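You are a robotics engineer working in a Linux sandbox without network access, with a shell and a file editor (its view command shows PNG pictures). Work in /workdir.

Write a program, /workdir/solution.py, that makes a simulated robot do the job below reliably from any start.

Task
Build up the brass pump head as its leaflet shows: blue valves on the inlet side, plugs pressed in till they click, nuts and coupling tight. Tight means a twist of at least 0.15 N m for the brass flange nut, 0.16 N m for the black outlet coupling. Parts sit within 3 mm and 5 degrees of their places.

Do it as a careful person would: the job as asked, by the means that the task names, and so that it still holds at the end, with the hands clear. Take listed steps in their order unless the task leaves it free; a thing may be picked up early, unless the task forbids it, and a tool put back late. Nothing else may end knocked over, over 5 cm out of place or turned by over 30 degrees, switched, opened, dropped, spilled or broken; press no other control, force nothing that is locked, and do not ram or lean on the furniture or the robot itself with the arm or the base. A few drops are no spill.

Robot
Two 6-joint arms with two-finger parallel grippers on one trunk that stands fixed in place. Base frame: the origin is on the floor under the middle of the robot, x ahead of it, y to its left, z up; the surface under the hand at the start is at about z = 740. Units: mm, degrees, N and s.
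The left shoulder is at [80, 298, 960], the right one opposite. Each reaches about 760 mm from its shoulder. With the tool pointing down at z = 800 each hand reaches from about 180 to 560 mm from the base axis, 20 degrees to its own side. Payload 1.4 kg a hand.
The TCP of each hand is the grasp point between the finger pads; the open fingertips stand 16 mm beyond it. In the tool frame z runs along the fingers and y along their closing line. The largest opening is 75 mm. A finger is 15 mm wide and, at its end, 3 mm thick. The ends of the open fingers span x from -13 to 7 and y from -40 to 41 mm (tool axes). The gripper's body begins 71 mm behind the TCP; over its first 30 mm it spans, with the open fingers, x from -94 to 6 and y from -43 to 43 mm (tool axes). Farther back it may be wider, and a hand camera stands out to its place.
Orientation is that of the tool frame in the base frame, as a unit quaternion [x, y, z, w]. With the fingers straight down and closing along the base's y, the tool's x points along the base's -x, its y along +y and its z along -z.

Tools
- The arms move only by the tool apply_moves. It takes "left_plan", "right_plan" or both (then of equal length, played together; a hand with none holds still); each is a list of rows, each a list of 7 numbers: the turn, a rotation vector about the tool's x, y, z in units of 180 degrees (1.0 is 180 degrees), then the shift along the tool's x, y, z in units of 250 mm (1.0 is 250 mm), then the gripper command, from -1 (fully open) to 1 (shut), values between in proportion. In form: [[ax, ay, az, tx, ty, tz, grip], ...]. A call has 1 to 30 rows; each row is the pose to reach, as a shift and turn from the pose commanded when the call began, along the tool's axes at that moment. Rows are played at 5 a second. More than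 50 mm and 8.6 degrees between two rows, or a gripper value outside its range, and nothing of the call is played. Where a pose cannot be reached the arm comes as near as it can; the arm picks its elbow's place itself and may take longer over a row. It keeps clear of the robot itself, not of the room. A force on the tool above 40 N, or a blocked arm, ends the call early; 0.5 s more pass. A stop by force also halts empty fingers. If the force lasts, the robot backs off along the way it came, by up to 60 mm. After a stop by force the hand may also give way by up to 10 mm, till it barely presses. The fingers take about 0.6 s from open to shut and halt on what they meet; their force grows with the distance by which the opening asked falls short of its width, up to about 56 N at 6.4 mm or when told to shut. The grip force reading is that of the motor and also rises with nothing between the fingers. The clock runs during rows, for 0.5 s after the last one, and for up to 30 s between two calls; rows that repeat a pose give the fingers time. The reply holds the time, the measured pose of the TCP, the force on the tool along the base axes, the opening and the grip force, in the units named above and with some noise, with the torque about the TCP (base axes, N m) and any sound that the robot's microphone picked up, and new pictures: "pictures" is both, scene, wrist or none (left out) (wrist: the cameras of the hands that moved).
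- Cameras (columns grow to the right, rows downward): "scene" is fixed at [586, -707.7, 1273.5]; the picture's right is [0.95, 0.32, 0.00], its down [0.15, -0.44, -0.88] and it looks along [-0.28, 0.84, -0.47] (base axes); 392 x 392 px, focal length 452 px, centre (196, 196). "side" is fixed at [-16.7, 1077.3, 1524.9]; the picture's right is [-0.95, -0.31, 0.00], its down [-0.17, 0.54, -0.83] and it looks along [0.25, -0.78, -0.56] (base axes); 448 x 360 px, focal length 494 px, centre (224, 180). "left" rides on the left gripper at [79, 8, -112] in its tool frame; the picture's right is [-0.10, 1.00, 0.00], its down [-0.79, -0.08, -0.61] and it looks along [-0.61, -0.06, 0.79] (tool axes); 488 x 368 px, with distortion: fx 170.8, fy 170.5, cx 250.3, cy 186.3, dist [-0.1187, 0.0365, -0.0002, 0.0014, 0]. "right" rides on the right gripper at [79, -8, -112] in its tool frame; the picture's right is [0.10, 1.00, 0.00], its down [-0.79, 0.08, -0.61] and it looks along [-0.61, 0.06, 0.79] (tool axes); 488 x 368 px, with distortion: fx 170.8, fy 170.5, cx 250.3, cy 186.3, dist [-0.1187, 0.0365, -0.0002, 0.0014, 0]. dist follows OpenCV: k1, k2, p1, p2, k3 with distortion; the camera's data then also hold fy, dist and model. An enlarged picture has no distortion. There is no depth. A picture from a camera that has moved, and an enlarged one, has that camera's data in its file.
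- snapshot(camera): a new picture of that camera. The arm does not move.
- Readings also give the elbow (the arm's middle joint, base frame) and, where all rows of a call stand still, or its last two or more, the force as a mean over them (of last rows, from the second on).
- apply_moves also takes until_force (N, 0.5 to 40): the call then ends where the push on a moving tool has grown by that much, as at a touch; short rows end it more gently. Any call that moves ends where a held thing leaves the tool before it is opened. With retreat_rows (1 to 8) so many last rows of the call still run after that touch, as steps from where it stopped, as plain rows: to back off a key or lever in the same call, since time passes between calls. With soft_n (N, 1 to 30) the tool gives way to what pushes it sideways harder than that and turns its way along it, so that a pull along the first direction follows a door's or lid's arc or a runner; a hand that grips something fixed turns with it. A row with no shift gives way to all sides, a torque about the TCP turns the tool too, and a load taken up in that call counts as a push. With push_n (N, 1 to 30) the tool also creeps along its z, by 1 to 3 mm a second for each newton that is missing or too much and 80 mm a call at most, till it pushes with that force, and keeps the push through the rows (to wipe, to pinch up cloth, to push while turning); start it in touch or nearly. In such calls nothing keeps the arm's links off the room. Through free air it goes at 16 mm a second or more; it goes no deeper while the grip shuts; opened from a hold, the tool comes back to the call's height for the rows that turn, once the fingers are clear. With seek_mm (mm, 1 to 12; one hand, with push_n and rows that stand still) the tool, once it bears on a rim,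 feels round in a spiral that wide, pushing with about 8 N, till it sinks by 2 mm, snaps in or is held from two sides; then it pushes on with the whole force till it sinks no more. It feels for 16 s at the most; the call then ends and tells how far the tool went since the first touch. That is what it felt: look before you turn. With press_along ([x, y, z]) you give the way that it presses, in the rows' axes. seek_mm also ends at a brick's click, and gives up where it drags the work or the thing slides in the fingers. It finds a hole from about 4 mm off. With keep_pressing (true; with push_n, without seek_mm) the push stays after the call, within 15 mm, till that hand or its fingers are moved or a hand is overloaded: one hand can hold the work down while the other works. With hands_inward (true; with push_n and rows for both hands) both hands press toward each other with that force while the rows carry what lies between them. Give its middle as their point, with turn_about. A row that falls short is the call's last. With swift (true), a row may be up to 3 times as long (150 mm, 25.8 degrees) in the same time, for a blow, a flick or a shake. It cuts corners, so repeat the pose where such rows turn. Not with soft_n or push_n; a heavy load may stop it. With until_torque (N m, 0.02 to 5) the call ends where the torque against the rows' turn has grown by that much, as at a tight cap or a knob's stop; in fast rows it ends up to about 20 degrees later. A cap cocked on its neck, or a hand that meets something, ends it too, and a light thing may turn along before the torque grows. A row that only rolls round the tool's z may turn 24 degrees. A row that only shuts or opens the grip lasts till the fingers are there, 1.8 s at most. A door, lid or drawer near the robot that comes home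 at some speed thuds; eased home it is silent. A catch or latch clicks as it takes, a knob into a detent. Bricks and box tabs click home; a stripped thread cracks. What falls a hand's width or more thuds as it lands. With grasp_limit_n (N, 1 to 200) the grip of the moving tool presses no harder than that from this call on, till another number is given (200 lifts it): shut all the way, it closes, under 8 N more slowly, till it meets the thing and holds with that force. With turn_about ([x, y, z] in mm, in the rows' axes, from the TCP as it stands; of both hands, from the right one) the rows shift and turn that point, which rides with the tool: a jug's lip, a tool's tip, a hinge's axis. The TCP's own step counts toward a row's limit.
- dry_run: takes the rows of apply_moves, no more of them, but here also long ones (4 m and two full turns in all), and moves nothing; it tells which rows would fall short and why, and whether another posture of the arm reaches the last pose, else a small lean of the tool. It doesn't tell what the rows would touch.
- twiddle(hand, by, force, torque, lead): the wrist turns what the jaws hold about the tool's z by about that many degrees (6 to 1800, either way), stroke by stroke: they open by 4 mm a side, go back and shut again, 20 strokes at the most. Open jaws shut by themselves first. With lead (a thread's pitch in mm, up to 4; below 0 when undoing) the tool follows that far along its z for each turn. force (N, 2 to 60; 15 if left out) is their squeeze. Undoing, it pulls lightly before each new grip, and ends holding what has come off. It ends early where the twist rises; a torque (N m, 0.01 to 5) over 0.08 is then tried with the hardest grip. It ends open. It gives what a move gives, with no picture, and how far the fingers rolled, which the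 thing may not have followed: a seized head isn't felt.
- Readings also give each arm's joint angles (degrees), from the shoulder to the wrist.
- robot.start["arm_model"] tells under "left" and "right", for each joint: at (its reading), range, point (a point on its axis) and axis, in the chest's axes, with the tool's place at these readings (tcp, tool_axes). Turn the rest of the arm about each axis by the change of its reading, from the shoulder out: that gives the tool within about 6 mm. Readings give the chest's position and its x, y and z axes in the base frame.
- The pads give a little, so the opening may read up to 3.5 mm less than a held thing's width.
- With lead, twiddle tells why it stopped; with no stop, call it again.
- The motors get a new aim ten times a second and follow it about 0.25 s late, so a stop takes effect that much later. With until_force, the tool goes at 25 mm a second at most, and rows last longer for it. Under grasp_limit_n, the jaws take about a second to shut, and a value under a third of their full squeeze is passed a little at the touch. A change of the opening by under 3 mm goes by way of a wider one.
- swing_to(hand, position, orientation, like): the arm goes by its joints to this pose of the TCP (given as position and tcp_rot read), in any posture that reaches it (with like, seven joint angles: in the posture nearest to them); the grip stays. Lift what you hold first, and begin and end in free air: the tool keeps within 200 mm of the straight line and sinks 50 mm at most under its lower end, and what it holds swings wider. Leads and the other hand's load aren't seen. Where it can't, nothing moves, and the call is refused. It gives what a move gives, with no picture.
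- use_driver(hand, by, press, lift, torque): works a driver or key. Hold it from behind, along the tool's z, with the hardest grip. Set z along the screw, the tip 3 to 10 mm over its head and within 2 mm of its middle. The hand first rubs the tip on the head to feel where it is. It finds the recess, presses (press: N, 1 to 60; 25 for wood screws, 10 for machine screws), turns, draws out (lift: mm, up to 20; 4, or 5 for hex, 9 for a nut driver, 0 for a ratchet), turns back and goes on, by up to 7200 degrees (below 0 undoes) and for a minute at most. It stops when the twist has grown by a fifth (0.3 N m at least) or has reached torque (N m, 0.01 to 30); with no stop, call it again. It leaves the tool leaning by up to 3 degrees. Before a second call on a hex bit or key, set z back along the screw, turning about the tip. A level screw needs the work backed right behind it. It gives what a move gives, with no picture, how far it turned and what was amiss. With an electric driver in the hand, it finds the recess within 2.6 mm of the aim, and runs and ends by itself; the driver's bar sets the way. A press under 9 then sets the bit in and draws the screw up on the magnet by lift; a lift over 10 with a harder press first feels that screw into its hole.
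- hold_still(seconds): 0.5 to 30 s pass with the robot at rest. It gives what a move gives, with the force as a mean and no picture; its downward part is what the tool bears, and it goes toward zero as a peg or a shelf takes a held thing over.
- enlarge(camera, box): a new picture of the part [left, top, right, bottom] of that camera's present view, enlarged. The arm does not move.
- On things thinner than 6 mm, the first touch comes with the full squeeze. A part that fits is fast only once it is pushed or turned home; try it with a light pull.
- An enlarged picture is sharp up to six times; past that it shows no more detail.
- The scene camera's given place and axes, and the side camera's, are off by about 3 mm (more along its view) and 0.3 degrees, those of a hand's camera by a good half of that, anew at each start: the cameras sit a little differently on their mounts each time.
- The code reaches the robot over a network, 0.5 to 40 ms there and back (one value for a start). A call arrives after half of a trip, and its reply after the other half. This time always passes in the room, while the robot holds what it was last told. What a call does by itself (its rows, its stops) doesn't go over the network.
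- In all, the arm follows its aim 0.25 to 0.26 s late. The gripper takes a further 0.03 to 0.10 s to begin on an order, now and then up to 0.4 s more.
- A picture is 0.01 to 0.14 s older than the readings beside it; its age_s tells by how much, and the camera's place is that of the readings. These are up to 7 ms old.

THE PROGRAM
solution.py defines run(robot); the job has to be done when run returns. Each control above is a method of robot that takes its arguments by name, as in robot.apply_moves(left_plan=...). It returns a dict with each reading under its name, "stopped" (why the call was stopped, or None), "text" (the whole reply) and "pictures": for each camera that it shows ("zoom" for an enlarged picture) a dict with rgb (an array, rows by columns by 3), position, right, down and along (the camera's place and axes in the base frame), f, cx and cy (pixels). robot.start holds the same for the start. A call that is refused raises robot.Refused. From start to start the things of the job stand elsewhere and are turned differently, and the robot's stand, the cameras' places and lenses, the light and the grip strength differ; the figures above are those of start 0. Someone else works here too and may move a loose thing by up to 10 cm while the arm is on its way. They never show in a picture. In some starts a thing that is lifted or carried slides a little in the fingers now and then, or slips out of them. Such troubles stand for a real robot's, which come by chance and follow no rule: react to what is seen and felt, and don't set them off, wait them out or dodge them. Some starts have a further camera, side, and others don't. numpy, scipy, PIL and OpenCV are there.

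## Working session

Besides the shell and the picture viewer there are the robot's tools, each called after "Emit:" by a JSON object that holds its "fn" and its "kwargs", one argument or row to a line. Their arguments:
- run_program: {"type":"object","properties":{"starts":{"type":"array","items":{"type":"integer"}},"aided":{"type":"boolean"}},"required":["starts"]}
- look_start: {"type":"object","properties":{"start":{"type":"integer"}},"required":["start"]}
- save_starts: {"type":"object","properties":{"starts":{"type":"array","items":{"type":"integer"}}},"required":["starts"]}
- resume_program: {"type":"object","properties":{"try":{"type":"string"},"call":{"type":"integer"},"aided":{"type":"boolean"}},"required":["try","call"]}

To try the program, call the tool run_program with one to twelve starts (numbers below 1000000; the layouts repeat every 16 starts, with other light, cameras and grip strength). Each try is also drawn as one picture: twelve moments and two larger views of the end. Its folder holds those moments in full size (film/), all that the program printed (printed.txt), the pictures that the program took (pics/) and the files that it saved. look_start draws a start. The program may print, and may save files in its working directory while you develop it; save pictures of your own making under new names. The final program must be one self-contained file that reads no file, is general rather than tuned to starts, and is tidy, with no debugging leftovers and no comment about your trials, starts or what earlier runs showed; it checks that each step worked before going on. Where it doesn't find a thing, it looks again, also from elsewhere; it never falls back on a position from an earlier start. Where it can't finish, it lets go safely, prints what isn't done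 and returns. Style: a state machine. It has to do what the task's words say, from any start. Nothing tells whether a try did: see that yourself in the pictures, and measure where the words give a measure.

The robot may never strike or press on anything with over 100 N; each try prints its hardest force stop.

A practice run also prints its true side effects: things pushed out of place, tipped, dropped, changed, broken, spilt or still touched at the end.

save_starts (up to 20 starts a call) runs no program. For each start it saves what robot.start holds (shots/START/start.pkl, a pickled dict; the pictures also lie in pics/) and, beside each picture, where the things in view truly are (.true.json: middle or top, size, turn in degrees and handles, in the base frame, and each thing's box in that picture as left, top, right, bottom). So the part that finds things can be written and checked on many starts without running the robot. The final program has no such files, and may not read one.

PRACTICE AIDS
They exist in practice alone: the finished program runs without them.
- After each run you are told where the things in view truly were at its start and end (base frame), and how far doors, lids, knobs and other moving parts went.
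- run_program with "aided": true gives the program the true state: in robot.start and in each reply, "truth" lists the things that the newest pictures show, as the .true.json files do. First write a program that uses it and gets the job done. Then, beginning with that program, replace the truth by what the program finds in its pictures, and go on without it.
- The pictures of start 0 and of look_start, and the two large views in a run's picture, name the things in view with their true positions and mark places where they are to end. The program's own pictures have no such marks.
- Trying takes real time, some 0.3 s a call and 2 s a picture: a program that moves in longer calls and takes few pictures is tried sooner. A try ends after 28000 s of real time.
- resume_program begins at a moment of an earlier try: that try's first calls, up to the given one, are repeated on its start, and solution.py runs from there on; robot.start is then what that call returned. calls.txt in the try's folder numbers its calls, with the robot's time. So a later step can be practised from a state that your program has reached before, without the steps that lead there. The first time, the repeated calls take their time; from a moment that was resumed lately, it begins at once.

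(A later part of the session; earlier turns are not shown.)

```bash
cd /workdir && cat src/z_main.py
```

```text
# ----------------------------------------------------------------------------------------------
# The job as a state machine: each state's method does its work and names the next state
# ----------------------------------------------------------------------------------------------

PECKS = np.r_[np.zeros((2, 3)), 1.6 * ring(4), 2.8 * ring(6, 0.3)]    # where a part is tried round its hole
WRIST_FRICTION = 0.38    # N m that are added to a twist, to be sure of it
SNUG = 0.6               # mm over its cover at which a nut waits for the other one, lest the cover tilt
MOST_TRIES = 10          # for one part


class State(Enum):
    FIND_HEAD = auto()
    SURVEY = auto()
    SEARCH = auto()
    CHOOSE = auto()
    APPROACH = auto()
    DRAG = auto()
    GRASP = auto()
    SET_DOWN = auto()
    CARRY = auto()
    ALIGN = auto()
    INSERT = auto()
    RELEASE = auto()
    CHECK = auto()
    PUSH = auto()
    ENGAGE = auto()
    SCREW = auto()
    REGRIP = auto()
    TIGHTEN = auto()
    RECOVER = auto()
    FINISH = auto()


@dataclass
class Step:
    """One place on the head, and how the work on it has gone so far."""
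    kind: Kind
    place: tuple
    pose: Pose = None    # of the part, once it has been offered to its place
    left_at: Pose = None    # of the tool, when it let go
    felt_home: bool = False
    tight: int = 0    # how often it has borne its twist
    tries: int = 0
    mishaps: int = 0
    surveys: int = 0
    pushes: int = 0
    strokes: int = 0
    turns: float = 0.0


class Job:
    def __init__(self, robot):
        self.robot = robot
        self.arms = [Arm(robot, "left"), Arm(robot, "right")]
        self.steps = [Step(kind, place) for kind in KINDS for place in kind.places]
        self.done = []
        self.bench = self.plan = self.held = self.last_seen = None
        self.approaches = self.pecks = 0

    @property
    def step(self):
        return self.steps[0]

    @property
    def kind(self):
        return self.step.kind

    @property
    def seat(self):
        return self.bench.seat(self.kind, self.step.place)

    @property
    def rim(self):
        return self.seat.shifted((self.kind.rim - self.kind.seat) * Z)

    @property
    def span(self):
        """From the middle of the part to the holes by which it goes on."""
        return STUD_Y * (self.kind is COVERS)

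    @property
    def height(self):
        """Of the held part's base over the mat, at its higher end."""
        return (self.arm.tool @ self.held @ np.outer([-self.span, self.span], Y))[:, 2].max() - MAT_Z

    @property
    def proud(self):
        """How far the part on its place stands over its seat."""
        return self.step.pose.p[2] - self.seat.p[2]

    @property
    def home(self):
        """Whether the part on its place is right down; a screwed one has to be tight at the end of its thread."""
        kind, step = self.kind, self.step
        if not kind.twist:
            return self.proud < 1.8 or step.felt_home
        thread_left = min(self.proud, kind.entered - kind.seat - step.turns * kind.pitch)
        return step.tight and thread_left < 0.7 * min(step.tight, 3)

    @property
    def gripping(self):
        return self.arm.opening == 0 and self.kind.width - 4.5 < self.arm.width < self.kind.widest + 2

    def use(self, arm):
        if arm is not self.arm:
            travel(self.bench, self.arm, self.arm.rest)
            arm.anchor()
        self.arm = arm

    def open_to(self, opening):
        if abs(self.arm.width - opening) > 3:
            self.arm.grip(opening)

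    def go_to(self, tool):
        load = NO_LOAD if self.held is None else self.kind.load(self.held)
        travel(self.bench, self.arm, self.arm.calibration.joints(tool), load)

    def rise(self, height):
        self.arm.glide(self.arm.tool.shifted(height * Z))

    def shut(self, limit=200):
        self.arm.grip(0, limit)
        if not self.gripping:
            raise Mishap(f"the fingers didn't close on the {self.kind.name}")

    def let_go(self):
        self.arm.grip(min(self.arm.width + 11, OPEN))
        self.held = None
        self.rise(35)

    def best_lookout(self, point):
        return min(self.arms, key=lambda arm: lookout(self.bench, arm, point)[0])

    def look_down(self, arm, point):
        self.use(arm)
        arm.opening = OPEN
        travel(self.bench, arm, lookout(self.bench, arm, point)[1])
        self.bench.sight(arm, arm.look(self.bench.head @ HEAD.corners))
        self.bench.scan(arm, point, 190)

    def seating_cost(self, arm, held):
        if abs(held.up[1]) > 0.37:
            return math.inf
        return best_seating(self.bench, arm, self.kind, held, self.step.place)[1]

    def plans(self, parts):
        """Ways to go on with one of these parts: to seat it, to set it down better, or to draw it out."""
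        bench, spurned = self.bench, self.bench.failed_grips
        for part in (part for part in parts if part.upright):
            yield plan_pick(bench, self.arms, part, self.seating_cost, spurned)
        for part in parts:
            yield plan_pick(bench, self.arms, part, lambda arm, held: best_set_down(bench, arm, self.kind, held)[1], spurned)
        for part in parts:
            yield (plan_drag if self.kind is COVERS else plan_rake)(bench, self.arms, part)

    def watch_part(self, also=np.zeros((0, 3))):
        """Looks how the part sits in the fingers; gives the rest of a picture that also shows these points."""
        arm, shape = self.arm, self.kind.shape
        view = arm.look(np.r_[also, arm.tool @ self.held @ (shape.corners + 14 * unit(shape.corners - shape.middle))])
        prior = arm.mount.inv @ self.held
        fit = fit_edges(view, shape, prior, prior, spread_about(self.held, PAD, 0.6, [0.5, 0.7, 0.5]))
        note("  held", fit.support, twdeg(prior.twist_to(fit.pose)).round(1))
        best = fit.support + 0.06
        for held, doubt in slides(self.kind, self.held) if fit.support < 0.7 else ():
            slid = fit_shape(view, shape, arm.mount.inv @ held, doubt)
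            score = slid.support - 0.01 * max(surprise(held, doubt, arm.mount @ slid.pose) - 4, 0)
            note("    slid", slid.support, twdeg(prior.twist_to(slid.pose)).round(1), score)
            if score > best:
                fit, best = slid, score
        if fit.support > 0.4:
            self.held = arm.mount @ fit.pose
        view.hide(arm.mount.inv @ self.held @ shape.corners, 1.5)
        return view

    def watch_work(self):
        """Looks at the held part and at the head behind it, and tells whether the head was made out."""
        return self.bench.sight(self.arm, self.watch_part(ball(self.rim.p, 60)))

    def see_in_place(self):
        """Looks for the part on its place and notes how it stands; tells whether it is there."""
        kind, step = self.kind, self.step
        if unit(self.arm.tool @ self.arm.mount.p - self.seat.p)[2] > 0.965:    # heights don't show from straight above
            return False
        view = self.arm.look(np.r_[ball(self.seat @ kind.shape.middle, 55), self.seat @ (1.1 * kind.shape.corners)])
        if view is None:
            return False
        view.screens = [(kind.shape, self.seat)]
        if not self.bench.sight(self.arm, view):
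            return False
        view.screens = [(self.bench.built, self.bench.head)]
        guesses = [view.pose.inv @ Pose(self.seat.p + rise * Z) @ spin(Z, self.seat.yaw if kind is COVERS else step.pose.yaw)
                   for rise in np.arange(0, kind.rim - kind.seat + 1, 2)]
        fit = max((fit_edges(view, kind.shape, guess, guess, spread([0.3, 0.3, 2], [0.3, 0.3, 15 if kind is NUTS else 0.3]))
                   for guess in guesses), key=lambda fit: fit.support)
        note("  seated", fit.support, fit.count, (self.seat.inv @ view.pose @ fit.pose).p)
        higher = (view.pose @ fit.pose).p[2] - step.pose.p[2]
        if fit.support > 0.45 and (abs(higher) > 3 or not kind.pitch):    # else counted turns are more exact
            step.pose = step.pose.shifted(higher * Z)
        return fit.support > 0.45

    def count_turn(self, start):
        """Notes how far the part has been screwed on since the hand had this heading, and gives that angle."""
        end = self.plan.heading(self.arm.tool)
        turns = (start - end) / (2 * math.pi)
        self.step.turns += turns
        self.step.pose = Pose(self.seat.p + max(self.proud - turns * self.kind.pitch, 0) * Z) @ spin(Z, end)
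        return start - end

    def see_from(self, tool):
        self.go_to(tool)
        return self.see_in_place()

    def find_head(self):
        """Finds the pump head in any camera, if need be after turning the arms, and parks them."""
        for azimuth in (1, 0.3, -0.3, 1):
            cameras = sorted(self.robot.start["pictures"], key=lambda name: name in ("left", "right"))
            head = next(filter(None, (find_head(self.robot, camera) for camera in cameras)), None)
            for arm in self.arms:
                arm.follow([arm.rest * [1 if head else azimuth, 1, 1, 1, 1, 1]])
                arm.anchor()
            if head:
                self.bench = Bench(head)
                return State.SURVEY
        print("The pump head wasn't found.")
        return State.FINISH

    def survey(self):
        """Looks over the whole mat, each time from other points."""
        points = np.array([(x, side * y, 0) for side in (-1, 1) for x, y in ((-140, 90), (130, 90), (130, 265), (-140, 265))])
        points = self.bench.head @ (points + 50 * bool(self.step.surveys) * ring(1, 2.4 * self.step.surveys))
        self.step.surveys += 1
        for arm, point in sorted(((self.best_lookout(point), point) for point in points), key=lambda pair: pair[0] is not self.arm):
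            self.look_down(arm, point)
        return State.CHOOSE

    def search(self):
        """Looks round where the part was last."""
        point = np.r_[self.last_seen[:2], MAT_Z]
        self.look_down(self.arm if math.isfinite(lookout(self.bench, self.arm, point)[0]) else self.best_lookout(point), point)
        return State.CHOOSE

    def choose(self):
        """Picks the part for the next place."""
        self.bench.build_up((step.kind, step.place) for step in self.done + self.steps[1:] if step.pose is not None)
        if self.steps and self.step.pose is not None:
            return State.ENGAGE
        if not self.steps or self.step.tries >= MOST_TRIES:
            return State.FINISH
        self.step.tries += 1
        self.approaches = self.pecks = 0
        parts = sorted((part for part in self.bench.parts if part.kind is self.kind), key=lambda part: -part.score)
        parts = sorted(parts[:sum(step.kind is self.kind and step.pose is None for step in self.steps)], key=lambda p: norm(p.middle - self.seat.p))
        self.plan = next(filter(None, self.plans(parts)), None)
        if self.plan:
            return State.APPROACH
        print(f"No {self.kind.name} can be taken." if parts else f"No loose {self.kind.name} was seen.")
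        return State.SURVEY if self.step.surveys < 3 else State.FINISH

    def approach(self):
        """Goes over the part, looks at it again and plans anew."""
        plan, part, bench = self.plan, self.plan.part, self.bench
        self.last_seen = part.middle
        if self.kind is COVERS:
            self.look_down(plan.arm, part.middle)
        else:
            self.use(plan.arm)
            self.open_to(plan.opening)
            for out in (0, 25, 50, 75):
                hover = plan.hover.shifted(out * (X + 0.5 * Z))
                eye = hover @ self.arm.mount.p
                if np.isinf(STAND.cast(eye, unit(part.pose @ part.kind.shape.corners - 10 * X - eye))[0]).all():
                    break
            self.go_to(hover)
            bench.scan(self.arm, part.middle, 100)
        bench.parts = [other for other in bench.parts if other is not part]
        alike = [kind for kind in KINDS if kind.stuffs == self.kind.stuffs]
        part = bench.inspect(self.arm, part.middle, part.heading, alike, expected=True)
        self.plan = next(filter(None, self.plans([part] if part and part.kind is self.kind else [])), None)
        if not self.plan:
            raise Mishap(f"the {self.kind.name} doesn't lie as it did")
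        self.approaches += 1
        changed = self.plan.arm is not self.arm or norm(plan.tool.twist_to(self.plan.tool)[3:]) > 35 * DEG
        if changed and self.approaches < 3:
            return State.APPROACH
        return State.GRASP if self.plan.track is None else State.DRAG

    def drag(self):
        """Draws a part along with the tips of the shut fingers, to where it can be taken."""
        self.use(self.plan.arm)
        arm, plan = self.arm, self.plan
        self.open_to(0)
        self.go_to(plan.hover)
        arm.glide(plan.tool.shifted(6 * Z), 0.15, rest=1)
        trim(arm, Pose(HEEL), Pose(plan.tool @ HEEL), 0, 1.5)
        sink(arm, HEEL, 14)
        note("  hooked", arm.tool @ HEEL - plan.tool @ HEEL)
        peek(self.robot, plan.tool @ HEEL, 60)
        self.bench.parts.remove(plan.part)
        track = np.linspace(plan.track[:-1], plan.track[1:], 2, endpoint=False, axis=1).reshape(-1, 3)
        arm.play(bearing_along(arm, arm.tool.shifted(track - 2 * Z), HEEL, 2 + 1.2 * self.kind.weight))
        note("  dragged", arm.tool @ HEEL - plan.tool @ HEEL, plan.track[-1], np.degrees(arm.lead), arm.force)
        peek(self.robot, self.last_seen + plan.track[-1] / 2, 160)
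        arm.glide(arm.tool.shifted(HOVER * way_off(arm.tool)))
        self.last_seen = plan.part.middle + 0.7 * plan.track[-1]
        return State.SEARCH

    def grasp(self):
        """Takes the part and lifts it."""
        self.use(self.plan.arm)
        arm, plan = self.arm, self.plan
        self.open_to(plan.opening)
        self.bench.failed_grips.append(plan.tool)
        off = arm.tool.twist_to(plan.hover)
        if norm(off[:3]) > 5 or norm(off[3:]) > 5 * DEG:
            self.go_to(plan.hover)
        arm.glide(plan.tool, 0.15, rest=1)
        note("  down", arm.tool.p - plan.tool.p)
        self.bench.parts.remove(plan.part)
        self.shut()
        note("  width", arm.width)
        self.bench.failed_grips.pop()
        held = arm.tool.inv @ plan.part.pose
        self.held = held.shifted(-Y * (held @ self.kind.shape.middle)[1])
        arm.weight = self.kind.weight
        arm.glide(plan.hover)
        self.watch_part()
        return State.CARRY if plan.part.upright else State.SET_DOWN

    def set_down(self):
        """Puts the part on a free spot of the mat, to take it anew."""
        arm = self.arm
        tool, cost = best_set_down(self.bench, arm, self.kind, self.held)
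        if not math.isfinite(cost):
            raise Mishap(f"there is no room to put the {self.kind.name} down")
        note("  spot", tool.p, cost, "lean", 180 - tool.tilt / DEG, "tilt", (tool @ self.held).tilt / DEG)
        self.go_to(tool.shifted(HOVER * Z))
        arm.glide(tool.shifted(4 * Z), 0.15)
        sink(arm, PAD.p, arm.tool.p[2] - tool.p[2] + 4)
        note("  set", arm.tool.p - tool.p)
        self.last_seen = arm.tool @ self.held @ self.kind.shape.middle
        self.let_go()
        return State.SEARCH

    def carry(self):
        """Brings the part over its place."""
        if not math.isfinite(self.seating_cost(self.arm, self.held)):
            return State.SET_DOWN
        tool = best_seating(self.bench, self.arm, self.kind, self.held, self.step.place)[0]
        self.go_to(tool.shifted((self.kind.rim - self.kind.seat + 30) * Z))
        self.watch_work()
        self.arm.heard = ""
        return State.ALIGN

    def align(self):
        """Lowers the part, upright, to just over the rim, and looks closely."""
        yaw = (self.arm.tool @ self.held).yaw
        self.step.pose = Pose(self.rim.p) @ spin(Z, yaw - wrap(yaw - self.seat.yaw, math.pi) * bool(self.span))
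        self.arm.glide(self.step.pose.shifted((6 + self.span / 30) * Z) @ self.held.inv, 0.15, rest=1)
        if not self.watch_work():
            raise Mishap(f"the head doesn't show behind the {self.kind.name}")
        return State.INSERT

    def insert(self):
        """Lets the part sink in lightly; if it doesn't go in, it is lifted for another try.

        A plug is aimed at the top of its valve, swayed into the port and pressed till it clicks.
        """
        arm, kind = self.arm, self.kind
        goal = self.rim.shifted(PECKS[self.pecks] + 6 * (kind is PLUGS) * Z)
        if trim(arm, self.held, goal, self.span, 0.8):
            sink(arm, self.held.p, MAT_Z + self.height - goal.p[2] + 11)
            outward = unit((goal.p - arm.chain.foot) * (X + Y))
            for way in [outward, np.cross(Z, outward)] * (kind is PLUGS):
                if self.height > kind.rim - 3.3:
                    sway(arm, self.held.p, way)
        note("  peck", self.pecks, (arm.tool @ self.held).p - self.rim.p, np.degrees((arm.tool @ self.held).up[:2]),
             self.span * wrap((arm.tool @ self.held).yaw - self.rim.yaw, math.pi), self.height - kind.rim)
        centred = norm(((arm.tool @ self.held).p - self.rim.p)[:2]) < 6
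        if centred and kind.entered + 3 < self.height < kind.rim - 3.3:
            arm.glide(arm.tool.shifted((kind.entered - 3 - self.height) * Z), 0.1, rest=1)
            note("  in", self.height - kind.entered)
        if centred and self.height < min(kind.entered + 4, kind.rim - 3.3):
            self.step.pose = self.step.pose.shifted((kind.entered - kind.rim) * Z)
            if kind is not PLUGS or press(arm, self.held.p, 19):
                return State.RELEASE
        self.pecks += 1
        if self.pecks == len(PECKS):
            raise Mishap(f"the {kind.name} doesn't go in")
        self.rise(kind.rim + 16 - self.height)
        return State.ALIGN

    def release(self):
        """Lets go of the part in its place; a cover is nudged till it has sunk."""
        arm = self.arm
        if self.kind is COVERS:
            arm.grip(self.kind.width + 6)
            self.held, self.step.left_at = None, arm.tool
            sway = np.outer([13, -13, 13, 0], arm.tool.R[:, 1] * (X + Y))
            arm.follow(arm.calibration.joints(arm.tool.shifted(sway)), 0.15)
        self.let_go()
        return State.CHECK

    def check(self):
        """Looks whether the part is where it belongs."""
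        kind, step = self.kind, self.step
        if not (self.see_in_place() or any(map(self.see_from, vantages(self.bench, self.arm, kind, step.place)))):
            step.pose, self.last_seen = None, self.seat.p
            raise Mishap(f"the {kind.name} isn't in its place")
        if not self.home:
            return State.ENGAGE if kind.twist else State.PUSH
        self.done.append(self.steps.pop(0))
        return State.CHOOSE

    def push(self):
        """Presses on a part that stands proud, with the shut fingers."""
        arm = self.arm
        self.step.pushes += 1
        if self.step.pushes > 6:
            return State.FINISH
        if self.step.left_at is not None and self.step.pushes % 3:
            self.open_to(self.kind.width + 13)
            self.go_to(self.step.left_at.shifted(30 * Z))
            arm.glide(self.step.left_at, 0.15, rest=1)
            return State.RELEASE
        arm.grip(0)
        arm.heard = ""
        arm.glide(arm.tool.shifted(self.step.pose.p + (self.kind.shape.height + 5) * Z - arm.tool @ (TIP * Z)), 0.15)
        sink(arm, TIP * Z, 8 + self.proud)
        press(arm, TIP * Z, 22 if self.kind is PLUGS else 7)
        self.step.felt_home = (arm.tool @ (TIP * Z))[2] < self.seat.p[2] + self.kind.shape.height + 1.5
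        note("  felt", (arm.tool @ (TIP * Z))[2] - self.seat.p[2] - self.kind.shape.height, 180 - arm.tool.tilt / DEG)
        self.rise(35)
        arm.grip(OPEN / 2)
        return State.CHECK

    def engage(self):
        """Puts the open fingers round the part that is to be screwed on."""
        self.plan = plan_strokes(self.bench, self.arms, self.kind, self.step.place)
        if not self.plan:
            raise Mishap(f"there is no room to turn the {self.kind.name}")
        note("  strokes", self.plan.arm.side, np.degrees([self.plan.lean, self.plan.first, self.plan.last]), self.plan.cost)
        self.use(self.plan.arm)
        self.open_to(self.kind.widest + 16)
        heading = self.plan.start(self.step.pose)
        self.go_to(self.plan.tool(self.step.pose, heading).shifted(30 * Z))
        self.see_in_place()
        self.arm.glide(self.plan.tool(self.step.pose, heading), 0.15, rest=1)
        return State.SCREW

    def screw(self):
        """Makes one stroke, with a grip that slips before the thread is harmed."""
        arm, step, strokes = self.arm, self.step, self.plan
        step.strokes += 1
        if step.strokes > 100 or step.turns > 16 or step.tight > 5:
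            return State.FINISH
        too_high = arm.tool.p[2] - strokes.tool(step.pose, strokes.first).p[2]
        if too_high > 2.5:
            sink(arm, PAD.p, too_high)
        self.shut(30)
        start = strokes.heading(arm.tool)
        note("  start", (arm.tool.p - strokes.tool(step.pose, start).p).round(1), arm.width)
        waits = any(other.kind is NUTS and other.place[0] == step.place[0] and other.pose is None for other in self.steps)
        to_go = 2 * math.pi * (self.proud - SNUG * waits) / self.kind.pitch
        resisted = to_go < 10 * DEG or stroke(arm, step.pose.p, min(start - strokes.last, to_go), self.kind.pitch)
        arrived = self.count_turn(start) > to_go - 10 * DEG
        note("  stroke", step.strokes, resisted, step.turns * 360, (arm.tool.p - strokes.tool(step.pose, step.pose.yaw).p).round(1), arm.width, arm.torque)
        if waits and arrived:
            self.let_go()
            self.steps.insert(1, self.steps.pop(0))
            return State.CHOOSE
        return State.TIGHTEN if resisted or arrived else State.REGRIP

    def regrip(self):
        """Opens and swings back for the next stroke, with a look at the part's height now and then."""
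        arm, step, strokes = self.arm, self.step, self.plan
        arm.grip(self.kind.widest + 16)
        headings = np.linspace(strokes.heading(arm.tool), strokes.start(step.pose), 20)
        arm.follow(arm.calibration.joints(strokes.tool(step.pose, headings)), 0.95)
        if step.strokes % 5 == 0:
            self.see_in_place()
        return State.SCREW

    def tighten(self):
        """Draws the part tight; if it turns freely after all, the strokes go on."""
        arm = self.arm
        self.shut()
        start = self.plan.heading(arm.tool)
        tight = wrench(arm, self.step.pose.p, start - self.plan.last, self.kind.twist + WRIST_FRICTION)
        arm.play([arm.q + BALANCE])
        self.count_turn(start)
        note("  tight", tight, self.step.turns * 360, self.proud)
        if not tight:
            return State.REGRIP
        self.step.tight += 1
        self.let_go()
        return State.CHECK

    def recover(self):
        """Gets the hand clear after a mishap, and finds out how things stand."""
        if not self.steps or self.bench is None or self.step.mishaps >= 2 * MOST_TRIES:
            return State.FINISH
        self.step.mishaps += 1
        if self.held is not None and self.gripping:
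            self.step.pose = None
            self.rise(30)
            return State.SET_DOWN
        if self.held is not None:
            self.held, self.last_seen = None, self.arm.tool.p
        if self.arm.opening == 0 and self.arm.width > 3:
            self.let_go()
        else:
            self.rise(30)
        if self.step.pose is not None:
            self.arm.grip(OPEN / 2)
            return State.CHECK
        return State.SURVEY if self.last_seen is None else State.SEARCH

    def finish(self):
        """Lets go of whatever is held where it rests, parks the arm and reports."""
        for kind in KINDS:
            missing = sum(step.kind is kind for step in self.steps)
            if missing:
                print(f"Not done: {missing} x {kind.name}")
        if not self.steps:
            print("The pump head is built up.")
        if self.held is not None:
            sink(self.arm, PAD.p, self.height)
        if self.bench is not None:
            self.let_go()
            travel(self.bench, self.arm, self.arm.rest)
        return None


def run(robot):
    job, state = Job(robot), State.FIND_HEAD
    while state is not None:
        try:
            state = getattr(job, state.name.lower())()
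        except (Mishap, robot.Refused) as trouble:
            print(f"{state.name}: {trouble}")
            state = None if state is State.FINISH else State.RECOVER
```

```bash
cd /workdir && cat src/g_bench.py src/h_plan.py
```

```text
# ----------------------------------------------------------------------------------------------
# The bench: the head as built so far, the loose parts, and a map of where the mat is clear
# ----------------------------------------------------------------------------------------------

CELL = 2.0
LIKELY = 0.56    # the score from which a part is believed in


def level_grid(xs, ys, z):
    return np.stack(np.meshgrid(xs, ys, z), -1)[:, :, 0]


GRID = level_grid(np.arange(-400, 400, CELL), np.arange(-500, 500, CELL), 0.0)


def morph(mask, operation, radius):
    disc = cv2.getStructuringElement(cv2.MORPH_ELLIPSE, (2 * round(radius / CELL) + 1,) * 2)
    return cv2.morphologyEx(mask.astype(np.uint8), operation, disc) > 0


def signed_distance(mask):
    outside, inside = (cv2.distanceTransform(m.astype(np.uint8), cv2.DIST_L2, 5) for m in (~mask, mask))
    return CELL * np.clip(outside - inside, -500, 500)


def find_head(robot, camera):
    """The head's pose from the brass that a camera sees; None if it doesn't show there."""
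    lens = robot.snapshot(camera=camera)["pictures"][camera]
    tint = mat_hue(hues(lens["rgb"]))
    view = View(robot.enlarge(camera=camera, box=[0, 0, *lens["rgb"].shape[1::-1]])["pictures"]["zoom"], tint)
    cells = level_grid(np.arange(200, 800, 4.0), np.arange(-500, 500, 4.0), MAT_Z + 40)
    row, column, shown = view.index(view.pixels(view.pose.inv @ cells))
    brass = cv2.GaussianBlur(view.stuff[row, column, BRASS] * shown, (0, 0), 12, borderType=cv2.BORDER_CONSTANT)
    for _ in range(3):
        peak = cells.reshape(-1, 3)[brass.argmax()]
        brass[norm(cells - peak, axis=2) < 120] = 0
        frame = picture_box(lens, camera_pose(lens).inv @ ball(peak, 190))
        if frame is None:
            continue
        view = View(robot.enlarge(camera=camera, box=frame)["pictures"]["zoom"], tint)
        guesses = (Pose(peak - 40 * Z) @ spin(Z, yaw * DEG) for yaw in range(0, 360, 40))
        fit = max((fit_shape(view, HEAD, *view.expect(guess, spread([20, 20, 0.1], [0.05, 0.05, 15])))
                   for guess in guesses), key=lambda f: f.support)
        if fit.support > 0.62:
            head = view.pose @ fit.pose
            return Pose([*head.p[:2], MAT_Z]) @ spin(Z, head.yaw)
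    return None


class Bench:
    def __init__(self, head):
        self.head, self.built, self.parts, self.failed_grips = head, HEAD, [], []
        self.clear = (head @ GRID)[..., 0] < STAND_FRONT + 20
        self.bare = np.zeros_like(self.clear)
        self.to_low = self.to_tall = signed_distance(self.bare)

    def seat(self, kind, place):
        return self.head @ Pose([*place, kind.seat])

    def build_up(self, fitted):
        self.built = Shape(HEAD.solids + [s.moved(np.r_[place, kind.seat]) for kind, place in fitted for s in kind.shape.solids])

    def things(self, but=None):
        return [(STAND, Pose()), (self.built, self.head)] + [(p.kind.shape, p.pose) for p in self.parts if p is not but]

    def sight(self, arm, view):
        """Calibrates the arm on the head as its picture shows it; tells whether that worked."""
        if view is None:
            return False
        fit = fit_shape(view, self.built, *view.expect(self.head, spread(0.05, 0.02)))
        if fit.support < 0.52 or fit.count < 150:
            return False
        arm.learn(view, fit, self.head)
        return True

    def close_view(self, arm, point, radius):
        """An enlarged picture round a point, without what the robot's own stand hides."""
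        view = arm.look(ball(point, radius), 60)
        if view is not None:
            ahead = [(x, point[1] + y, 857) for x in (STAND_FRONT - 60, STAND_FRONT) for y in range(-200, 201, 20)]
            ahead = view.pose.inv @ np.array(ahead)
            ahead = ahead[unit(ahead)[:, 2] > 0.2]
            if len(ahead) > 2:
                view.hide(ahead, 0.0)
        return view

    def inspect(self, arm, point, heading, kinds, expected=False):
        """Looks closely at a point and notes the part that lies there, if any."""
        view = self.close_view(arm, point, 115 if COVERS in kinds else 42)
        part = view and identify(view, point, heading, kinds)
        if not part or part.score < LIKELY - 0.1 * (expected and norm(part.middle - point) < 8):
            return None
        self.parts = [other for other in self.parts if norm(other.middle - part.middle) > 16] + [part]
        return part

    def _covered(self, view, things):
        """The cells that these things hide in a picture."""
        mask, eye = np.zeros(GRID.shape[:2], np.uint8), self.head.inv @ view.pose.p
        for shape, pose in things:
            for solid in shape.solids:
                corners = self.head.inv @ pose @ solid.corners
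                if corners[:, 2].max() < eye[2] - 10:
                    cells = (eye + (corners - eye) * eye[2] / (eye[2] - corners[:, 2:]) - GRID[0, 0]) / CELL
                    cv2.fillConvexPoly(mask, cv2.convexHull(np.rint(cells[:, :2]).astype(np.int32)), 1)
        return morph(mask, cv2.MORPH_DILATE, 4)

    def _gone(self, view, part):
        points, stuff = probes(view, part.kind.shape, view.pose.inv @ part.pose, 200)
        row, column, shown = view.index(view.pixels(view.pose.inv @ part.pose @ points[(stuff != MAT) & (stuff != ANY)]))
        return (view.stuff[row, column, MAT] * shown).sum() > 0.6 * len(shown)

    def scan(self, arm, centre, radius):
        """Brings the parts and the map up to date round a point."""
        view = self.close_view(arm, centre, radius)
        if view is None:
            return
        self.parts = [p for p in self.parts if norm(p.middle - centre) > radius or not self._gone(view, p)]
        cells = self.head @ GRID
        row, column, shown = view.index(view.pixels(view.pose.inv @ cells))
        stuff = view.stuff[row, column]
        mat = shown & (stuff[..., MAT] > 0.5)
        odd = shown & ~mat & ~self._covered(view, self.things())
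        odd &= ~morph(morph(odd, cv2.MORPH_ERODE, 35), cv2.MORPH_DILATE, 39) & (stuff[..., WOOD] < 0.5)
        count, labels = cv2.connectedComponents(morph(odd, cv2.MORPH_OPEN, 4).astype(np.uint8))
        for blob in (labels == k for k in range(1, count)):
            middle, size, angle = cv2.minAreaRect(cells[blob][:, :2].astype(np.float32))
            point = view.on_level(view.pixels(view.pose.inv @ np.r_[middle, MAT_Z]), MAT_Z + 11)
            look = stuff[blob].mean(0)
            kinds = [k for k in KINDS if (k is COVERS) == (max(size) > 110) and look[list(k.stuffs)].sum() > 0.15]
            if kinds and blob.sum() > 24 and norm(point - centre) < radius:
                self.inspect(arm, point, (angle + 90 * (size[0] > size[1])) * DEG, kinds)
        self.clear &= ~morph(shown & (stuff[..., WOOD] > 0.5), cv2.MORPH_OPEN, 2)
        self.clear |= mat | self._covered(view, self.things()[1:])
        self.bare |= mat
        self._chart()

    def _chart(self):
        """Whatever isn't clear is taken for low clutter, or for a tall, sloping thing where it is wide."""
        tall = morph(morph(~self.clear, cv2.MORPH_OPEN, 35), cv2.MORPH_DILATE, 16) & ~self.clear
        self.to_tall = signed_distance(morph(tall, cv2.MORPH_CLOSE, 25))
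        self.to_low = signed_distance(morph(~self.clear, cv2.MORPH_OPEN, 2))

    def clutter(self, points):
        """How far the low and the tall clutter are from points, seen from above."""
        at = np.rint((self.head.inv @ points - GRID[0, 0])[..., 1::-1] / CELL).astype(int)
        at = tuple(np.moveaxis(np.clip(at, 0, np.array(GRID.shape[:2]) - 1), -1, 0))
        return self.to_low[at], self.to_tall[at]

    def gaps(self, centres, radii, but=None):
        """How far each ball of a stack of clouds is from known things, from clutter and from the mat."""
        known = np.min([shape.gaps(pose.inv @ centres, radii) for shape, pose in self.things(but)], 0)
        height = centres[..., 2] - MAT_Z
        low, tall = self.clutter(centres)
        clutter = np.minimum(np.maximum(low, height - 14), np.maximum(0.85 * tall + 0.53 * height, height - 170))
        return known, np.minimum(clutter - radii, FAR), height - radii

    def room(self, points, but=None):
        """How far points are from anything on the mat, seen from above."""
        low, tall = self.clutter(points)
        level = (points * (X + Y) + (MAT_Z + 8) * Z).reshape(-1, 1, 3)
        known = np.min([shape.gaps(pose.inv @ level, np.array([FAR])) for shape, pose in self.things(but)[1:]], 0) + FAR
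        return np.minimum(np.minimum(low, tall - 30), known.reshape(low.shape))

    def free_spots(self, radius):
        """Points of the mat with nothing within this radius."""
        bare = morph(morph(self.bare, cv2.MORPH_CLOSE, 4), cv2.MORPH_ERODE, radius)
        spots = self.head @ GRID[::12, ::12][bare[::12, ::12]]
        return spots[(self.room(spots) > radius) & (spots[:, 0] > STAND_FRONT + 80)]
# ----------------------------------------------------------------------------------------------
# Planning: poses of the tool are tried by the hundred, and rated for reach and room
# ----------------------------------------------------------------------------------------------

PAD = Pose((0, 0, TIP - 5))    # the point between the fingertips that is put on a part
HOVER = 45.0
LEANS = np.array([-36, -24, -12, 0, 10, 20, 30, 40, 50]) * DEG
HEEL = np.array([-7, 0, TIP])    # the back corner of the fingertips
ARCHES = [size * DEG * np.array(arch) for size in (0, 3, 6, 10, 15, 20, 27, 35)
          for arch in ((0, -1, 0, 1, 0, 0), (0, -0.6, -0.8, 1.1, 0, 0), (0, 0.2, -1.5, 0.8, 0, 0))][2:]


def tool_turn(heading, lean, side=0.0):
    """The fingers point down, but for a lean towards the heading and one across it."""
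    return spin(Z, heading) @ spin(X, side + 0 * lean) @ spin(Y, math.pi - lean)


def dip(lean):
    """How far the fingertips reach below the pad's point."""
    return 7 * abs(np.sin(lean)) + 5 * np.cos(lean)


def upright_grip(kind, heading, lean):
    """The tool's pose on an upright part, counted from the middle of its base."""
    return Pose(np.multiply.outer(kind.tip + dip(lean), Z)) @ tool_turn(heading, lean) @ PAD.inv


def grips(part):
    """Poses in which the tool can take a part, with a cost for each."""
    kind = part.kind
    if kind is COVERS:
        heading, lean, side, along = combinations(part.heading + np.array([-90, 90]) * DEG, LEANS[1:-1],
                                                  np.array([0, -7, 7, -14, 14, -20, 20]) * DEG, (0, -22, 22))
        turned, pads = tool_turn(heading, lean, side), part.pose @ (kind.shape.middle + np.outer(along, Y))
        closing = turned.R[:, :, 1]
        askew = np.arcsin(abs(closing @ part.pose.up))
        sunk = np.minimum(pads[:, 2] - MAT_Z - 0.8 - dip(lean) - 25 * abs(np.sin(side)), 5)
        bite = dip(lean) + 4 + sunk - 15 * np.sin(askew)
        cost = 3 * lean ** 2 + 8 * askew + abs(along) / 15 + np.maximum(7 - bite, 0)
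        tools = Pose(pads - sunk[:, None] * (Z - closing * closing[:, 2:])) @ turned @ PAD.inv
        return tools, np.where((bite > 2.5) & (askew < 24 * DEG), cost, np.inf)
    sides = 2 if part.lying else kind.sides
    heading, lean = combinations(part.heading * (sides != ROUND) + np.arange(sides) * 2 * math.pi / sides, LEANS)
    if part.lying:
        point = part.pose @ (Z * min(kind.tip + 7, kind.shape.height - 4))
        height = np.maximum(point[2], MAT_Z + 2 + dip(lean))
    else:
        point = part.middle
        height = point[2] - kind.shape.middle[2] + dip(lean) + (kind.tip if part.upright else max(3, kind.shape.height - 17))
    return Pose(point * (X + Y) + np.outer(height, Z)) @ tool_turn(heading, lean) @ PAD.inv, abs(lean)


def slides(kind, held):
    """Where a part may have got to between the fingers: guesses, each with its covariance."""
    if kind is not COVERS:
        return [(held, spread_about(held, PAD, [3, 0.6, 3], [0.7, 6, 0.7]))]
    pivot = Pose(held @ kind.shape.middle, held.R)
    guesses = [pivot @ spin(axis, angle * DEG) @ pivot.inv @ held for axis, angle in ((X, 0), (X, -12), (X, 12), (Y, -24), (Y, 24))]
    return [(guess, spread_about(guess, pivot, [0.8, 4, 4], [4, 4, 1.2])) for guess in guesses]


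def way_off(tools):
    """How fingers leave what is between them: along their pads, upwards, and outwards near the stand."""
    way = Z + np.multiply.outer(np.clip((STAND_FRONT + 50 - tools.p[..., 0]) / 55, 0, 1), X)
    return way - tools.R[..., 1] * (way * tools.R[..., 1]).sum(-1, keepdims=True)


def posture_cost(q):
    """Grows towards the ends of the joints' ranges, and above all as the arm comes straight."""
    cost = (2 * np.exp(-slack(q).clip(0) / (6 * DEG)) + 3 * np.exp((35 * DEG - q[..., ELBOW]) / (12 * DEG))
            + q[..., SIDE] ** 2)
    return np.where((slack(q) > 2.5 * DEG) & (q[..., ELBOW] > 33 * DEG), cost, np.inf)


def rate(bench, arm, tools, opening, rises, but=None, way=Z):
    """The cost of each pose in a stack, also when it is raised along way; inf where it can't be had."""
    q = np.array([arm.calibration.joints(tools.shifted(rise * way)) for rise in rises])
    cost = posture_cost(q).max(0)
    for level in q:
        k = np.flatnonzero(np.isfinite(cost))
        if len(k):
            centres, radii = arm_balls(arm, level[k], opening)
            known, clutter, mat = bench.gaps(centres, radii, but)
            clutter += 12 * (but is not None and but.kind is COVERS)    # its rack may be touched
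            nearest = np.minimum(np.minimum(known, clutter).clip(-5), np.where(radii > 4, mat, FAR).clip(0))
            cost[k] += (np.sqrt(radii) * np.exp(-nearest / (2 + radii / 8))).sum(1) / 3
            cost[k[(np.minimum(known, mat) < 0.3 + radii / 8).any(1) | ~allowed(arm, level[k], opening)]] = np.inf
    return cost


def best_landing(bench, arm, kind, tools, rise, extra=0.0):
    """Of these poses for letting go of a part, the best and its cost."""
    cost = rate(bench, arm, tools, kind.width + 10, (0, rise / 2, rise)) + extra
    cost += 0.2 * abs(arm.calibration.joints(tools)[:, ROLL]) + 0.5 * (math.pi - tools.tilt)
    return tools[cost.argmin()], cost.min()


def best_seating(bench, arm, kind, held, place):
    """The tool's best pose with a held part at its seat, and the cost."""
    sides = 2 if kind is COVERS else ROUND
    tools = bench.seat(kind, place) @ spin(Z, np.arange(sides) * 2 * math.pi / sides) @ held.inv
    deepest = kind.seat - 1.5 if kind is PLUGS else kind.entered
    tool, cost = best_landing(bench, arm, kind, tools.shifted((deepest - kind.seat) * Z), kind.rim - deepest + 35)
    return tool.shifted((kind.seat - deepest) * Z), cost


def best_set_down(bench, arm, kind, held):
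    """The tool's best pose for standing a held part on the mat, or else for laying it there, and the cost."""
    spots = bench.free_spots(kind.widest / 2 + 28)
    if not len(spots):
        return None, math.inf
    handy = abs(norm((spots - arm.chain.foot)[:, :2], axis=1) - 360) + 0.4 * norm(spots - bench.head.p, axis=1)
    spot, heading, tilt, off = combinations(np.argsort(handy)[:40 if kind is COVERS else 12:2], np.arange(0, 360, 30) * DEG,
                                            np.array([0] if kind is COVERS else [0, -90, 90]) * DEG,
                                            [0] if kind is COVERS else np.linspace(-0.44, 0.44, 5))
    turned = tool_turn(heading, math.atan2(-held.up[0], -held.up[2]) + tilt + off * kind.toppling)
    fingertips = np.concatenate(gripper_pieces(kind.width)[:2]) + 2 * Z
    lowest = (turned @ np.r_[held @ kind.shape.corners, fingertips])[..., 2].min(1)
    tools = turned.shifted(spots[spot] - (turned @ held @ kind.shape.middle) * (X + Y) - np.outer(lowest, Z))
    top_outwards = ((turned @ held).up * unit(spots[spot] - arm.chain.foot)).sum(1)
    roomy = bench.room(tools @ kind.load(held)[:, :3]).min(1) > kind.widest / 2 + 10
    return best_landing(bench, arm, kind, tools, HOVER,
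                        np.where(roomy, 7 * abs(off) + (tilt != 0) * (40 + 3 * top_outwards), np.inf))


@dataclass
class Plan:
    arm: Arm
    part: Part
    tool: Pose
    opening: float
    cost: float
    track: np.ndarray = None    # where a dragged part is led, counted from where it is met

    @property
    def hover(self):
        return self.tool.shifted(HOVER * way_off(self.tool))


def plan_pick(bench, arms, part, onward, spurned):
    """The best way to take a part, or None.

    onward(arm, held) is the cost of what follows; poses like the spurned ones are avoided.
    """
    opening, plans = max(part.kind.width, part.kind.widest - 4) + 13, []
    tools, own_cost = grips(part)
    for tool in spurned:
        own_cost = own_cost + 5 * (norm(tools.twist_to(tool) * np.repeat([1, 1 / DEG], 3), axis=1) < 18)
    for arm in arms:
        cost = own_cost + rate(bench, arm, tools, opening, (0, 15, HOVER), part, way_off(tools))
        cost += 0.5 * np.sqrt(abs(arm.calibration.joints(tools.shifted(HOVER * Z)) - arm.q).max(1))
        tried = set()
        for k in np.argsort(cost)[:np.isfinite(cost).sum()]:
            held = tools[k].inv @ part.pose
            hold = tuple(np.round(held.up, 1))
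            if hold not in tried and len(tried) < 50 and all(cost[k] + 2 < plan.cost for plan in plans):
                tried.add(hold)
                plans.append(Plan(arm, part, tools[k], opening, cost[k] + onward(arm, held)))
    return cheapest(plans)


def cheapest(plans):
    return min((plan for plan in plans if math.isfinite(plan.cost)), key=lambda plan: plan.cost, default=None)


def trail(track, axis):
    """Points along a cover, for each point of a track along which it is dragged by one hole."""
    tail, points = track[0] - 112 * axis, []
    for hole in track:
        axis = unit(hole - tail)
        tail = hole - 112 * axis
        points.append(hole - np.outer(np.linspace(0, 2 * STUD_Y, 9), axis))
    return np.array(points)


def plan_drag(bench, arms, part):
    """How a fingertip in one of its holes can drag a cover to where it can be taken; or None."""
    share, plans = np.linspace(0, 1, 13), []
    for end, ahead, aside in zip(*combinations((-1, 1), (70, 120, 170), (-75, -40, 0, 40, 75))):
        axis, hole = unit(end * part.pose.R[:, 1] * (X + Y)), part.pose @ (0, end * STUD_Y, 8)
        track = np.outer(share, ahead * axis) + np.outer(share ** 3, aside * np.cross(Z, axis))
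        swept = trail(hole + track, axis)
        tight = (bench.room(swept, part) - 16).clip(-20, 0)
        before, after = np.maximum(STAND_FRONT + 58 - swept[[0, -1], 4, 0], 0)
        cost = ahead / 100 - tight.mean() * 4 - tight[-1].sum() / 3 + after / 3 + 20 * (after > before)
        for arm, heading in zip(*combinations(arms, np.array([-90, -30, 0, 30, 90]) * DEG)) if cost < 45 else ():
            tool = Pose(hole) @ tool_turn(heading, -22 * DEG) @ Pose(-HEEL)
            reach = rate(bench, arm, tool.shifted(track), 0, (0, HOVER), part, way_off(tool)).max()
            plans.append(Plan(arm, part, tool, 0, cost + reach / 2 + heading ** 2, track))
    return cheapest(plans)


def plan_rake(bench, arms, part):
    """How the fingers, laid aslant over a part that is too far off, can rake it nearer; or None."""
    top, plans = np.r_[part.middle[:2], (part.pose @ part.kind.shape.corners)[:, 2].max()], []
    swing, slant, roll, beyond = combinations(np.arange(-36, 37, 6) * DEG, np.arange(48, 73, 4) * DEG,
                                              np.outer((-1, 1), (50, 58, 66, 74, 82, 100)).ravel() * DEG, (-3, 1, 5, 9))
    corner = Pose(np.c_[7 * np.sign(np.cos(roll)), -3 * np.sign(roll), TIP + 0 * roll])
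    for arm in arms:
        outward = math.atan2(*(top - arm.chain.foot)[1::-1])
        tools = (Pose(top + np.outer(beyond, spin(Z, outward) @ X))
                 @ tool_turn(outward + swing, slant) @ spin(Z, roll) @ corner.inv)
        own_cost = rate(bench, arm, tools, 0, (0, HOVER), part, way_off(tools)) + 2 * abs(swing) - 3 * beyond
        best = np.argsort(own_cost)[:60]
        for askew, length in zip(*combinations(np.array([-30, -15, 0, 15, 30]) * DEG, (25, 50, 75))):
            way, along = spin(Z, outward + askew) @ -X, np.linspace(0, length, 7)
            tight = (bench.room(top + np.outer(along, way), part) - part.kind.widest / 2 - 8).clip(-20, 0)
            level, slipped = (rate(bench, arm, tools[best].shifted(-drop * Z), 0, along[::2], part, way) for drop in (0, 8))
            taking = rate(bench, arm, grips(part)[0], part.kind.widest + 9, (length - 14, length), part, way).min()
            cost = (own_cost[best] + level + np.minimum(slipped, 12) + min(taking, 12)
                    + 4 * abs(askew) - length / 10 - tight.sum())
            plans.append(Plan(arm, part, tools[best[cost.argmin()]], 0, cost.min(), np.outer(along, way)))
    return cheapest(plans)


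@dataclass
class Strokes:
    """How a part is screwed on: with this lean, from the first heading clockwise to the last."""
    arm: Arm
    kind: Kind
    lean: float
    first: float
    last: float
    cost: float

    def heading(self, tool):
        middle = (self.first + self.last) / 2
        return middle + wrap(math.atan2(-tool.R[0, 1], tool.R[1, 1]) - middle)

    def start(self, part):
        """The heading near the first at which the pads meet the part's flats."""
        return self.first + 8 * DEG - (self.first + 8 * DEG - part.yaw) % (2 * math.pi / self.kind.sides)

    def tool(self, part, heading):
        return upright_grip(self.kind, heading, self.lean).shifted(part.p + 1.1 * Z)


def plan_strokes(bench, arms, kind, place):
    """The best strokes on a part at its place, or None."""
    base, plans = bench.seat(kind, place).p, []
    for arm in arms:
        headings = math.atan2(*(base - arm.chain.foot)[1::-1]) + np.arange(130, -131, -5) * DEG
        for lean in LEANS[LEANS >= 0]:
            tools = upright_grip(kind, headings, lean).shifted(base)
            cost = rate(bench, arm, tools, kind.widest + 9, (0, kind.entered - kind.seat, 30))
            for length in (6, 12, 18, 24, 36) if kind.sides == ROUND else (12, 24, 36):
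                spans = np.lib.stride_tricks.sliding_window_view(cost, length + 1).mean(1)
                k = spans.argmin()
                plans.append(Strokes(arm, kind, lean, headings[k], headings[k + length],
                                     spans[k] + 2 * lean + 40 / length + 0.3 * arm.resting))
    return cheapest(plans)


def vantages(bench, arm, kind, place):
    """Poses of the tool from which its camera looks aslant at a place, the handiest first."""
    heading, lean = combinations(np.arange(0, 360, 45) * DEG, np.array([0, 20, 40]) * DEG)
    tools = upright_grip(kind, heading + lean, lean).shifted(bench.seat(kind, place).p + (kind.rim - kind.seat + 32) * Z)
    cost = rate(bench, arm, tools, arm.width, (0,)) + 2 * abs(arm.calibration.joints(tools) - arm.q).max(1)
    return [tools[k] for k in np.argsort(cost)[:3] if math.isfinite(cost[k])]


def lookout(bench, arm, point):
    """The cost and the posture of looking down on a point of the mat from well above all things."""
    heading, lean, out = combinations(np.arange(-90, 91, 15) * DEG, np.arange(-10, 51, 10) * DEG, (0, 40, 80))
    outward = math.atan2(*(point - arm.chain.foot)[1::-1])
    tools = (Pose(point + np.outer(out, X)) @ tool_turn(outward + heading, lean)
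             @ Pose(np.outer(-215 / np.cos(lean), Z) - 20 * X))
    behind = point - 35 * X
    cost = (rate(bench, arm, tools, OPEN, (0,)) / 4 + abs(lean) + 0.2 * abs(heading) + out / 100
            + 2 * np.isfinite(STAND.cast(behind, unit(tools @ arm.mount.p - behind))[0]))
    return cost.min() + norm(point - arm.chain.foot) / 2000, arm.calibration.joints(tools[cost.argmin()])


def travel(bench, arm, goal, load=NO_LOAD):
    """Goes to a posture over the lowest arch that keeps clear."""
    share = np.linspace(0, 1, 41)[:, None]
    direct = arm.q + (goal - arm.q) * share ** 2 * (3 - 2 * share)
    best, least = None, -6.0
    for arch in ARCHES:
        path = np.clip(direct + arch * np.sin(math.pi * share).clip(0) ** 0.7, LOWEST + 2 * DEG, HIGHEST - 2 * DEG)
        gaps = np.min(bench.gaps(*arm_balls(arm, path, max(arm.width, arm.opening), load)), 0)
        spare = (gaps - np.minimum(np.minimum(gaps[0] + 80 * share, gaps[-1] + 80 - 80 * share) - 4, 16)).min()
        spare -= 4 * (not allowed(arm, path[3:-3], max(arm.width, arm.opening)).all())
        if spare > least:
            best, least = path, spare
        if spare >= 0:
            break
    if best is None:
        raise Mishap(f"the {arm.side} arm finds no clear way")
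    arm.follow(best, rest=1)
```

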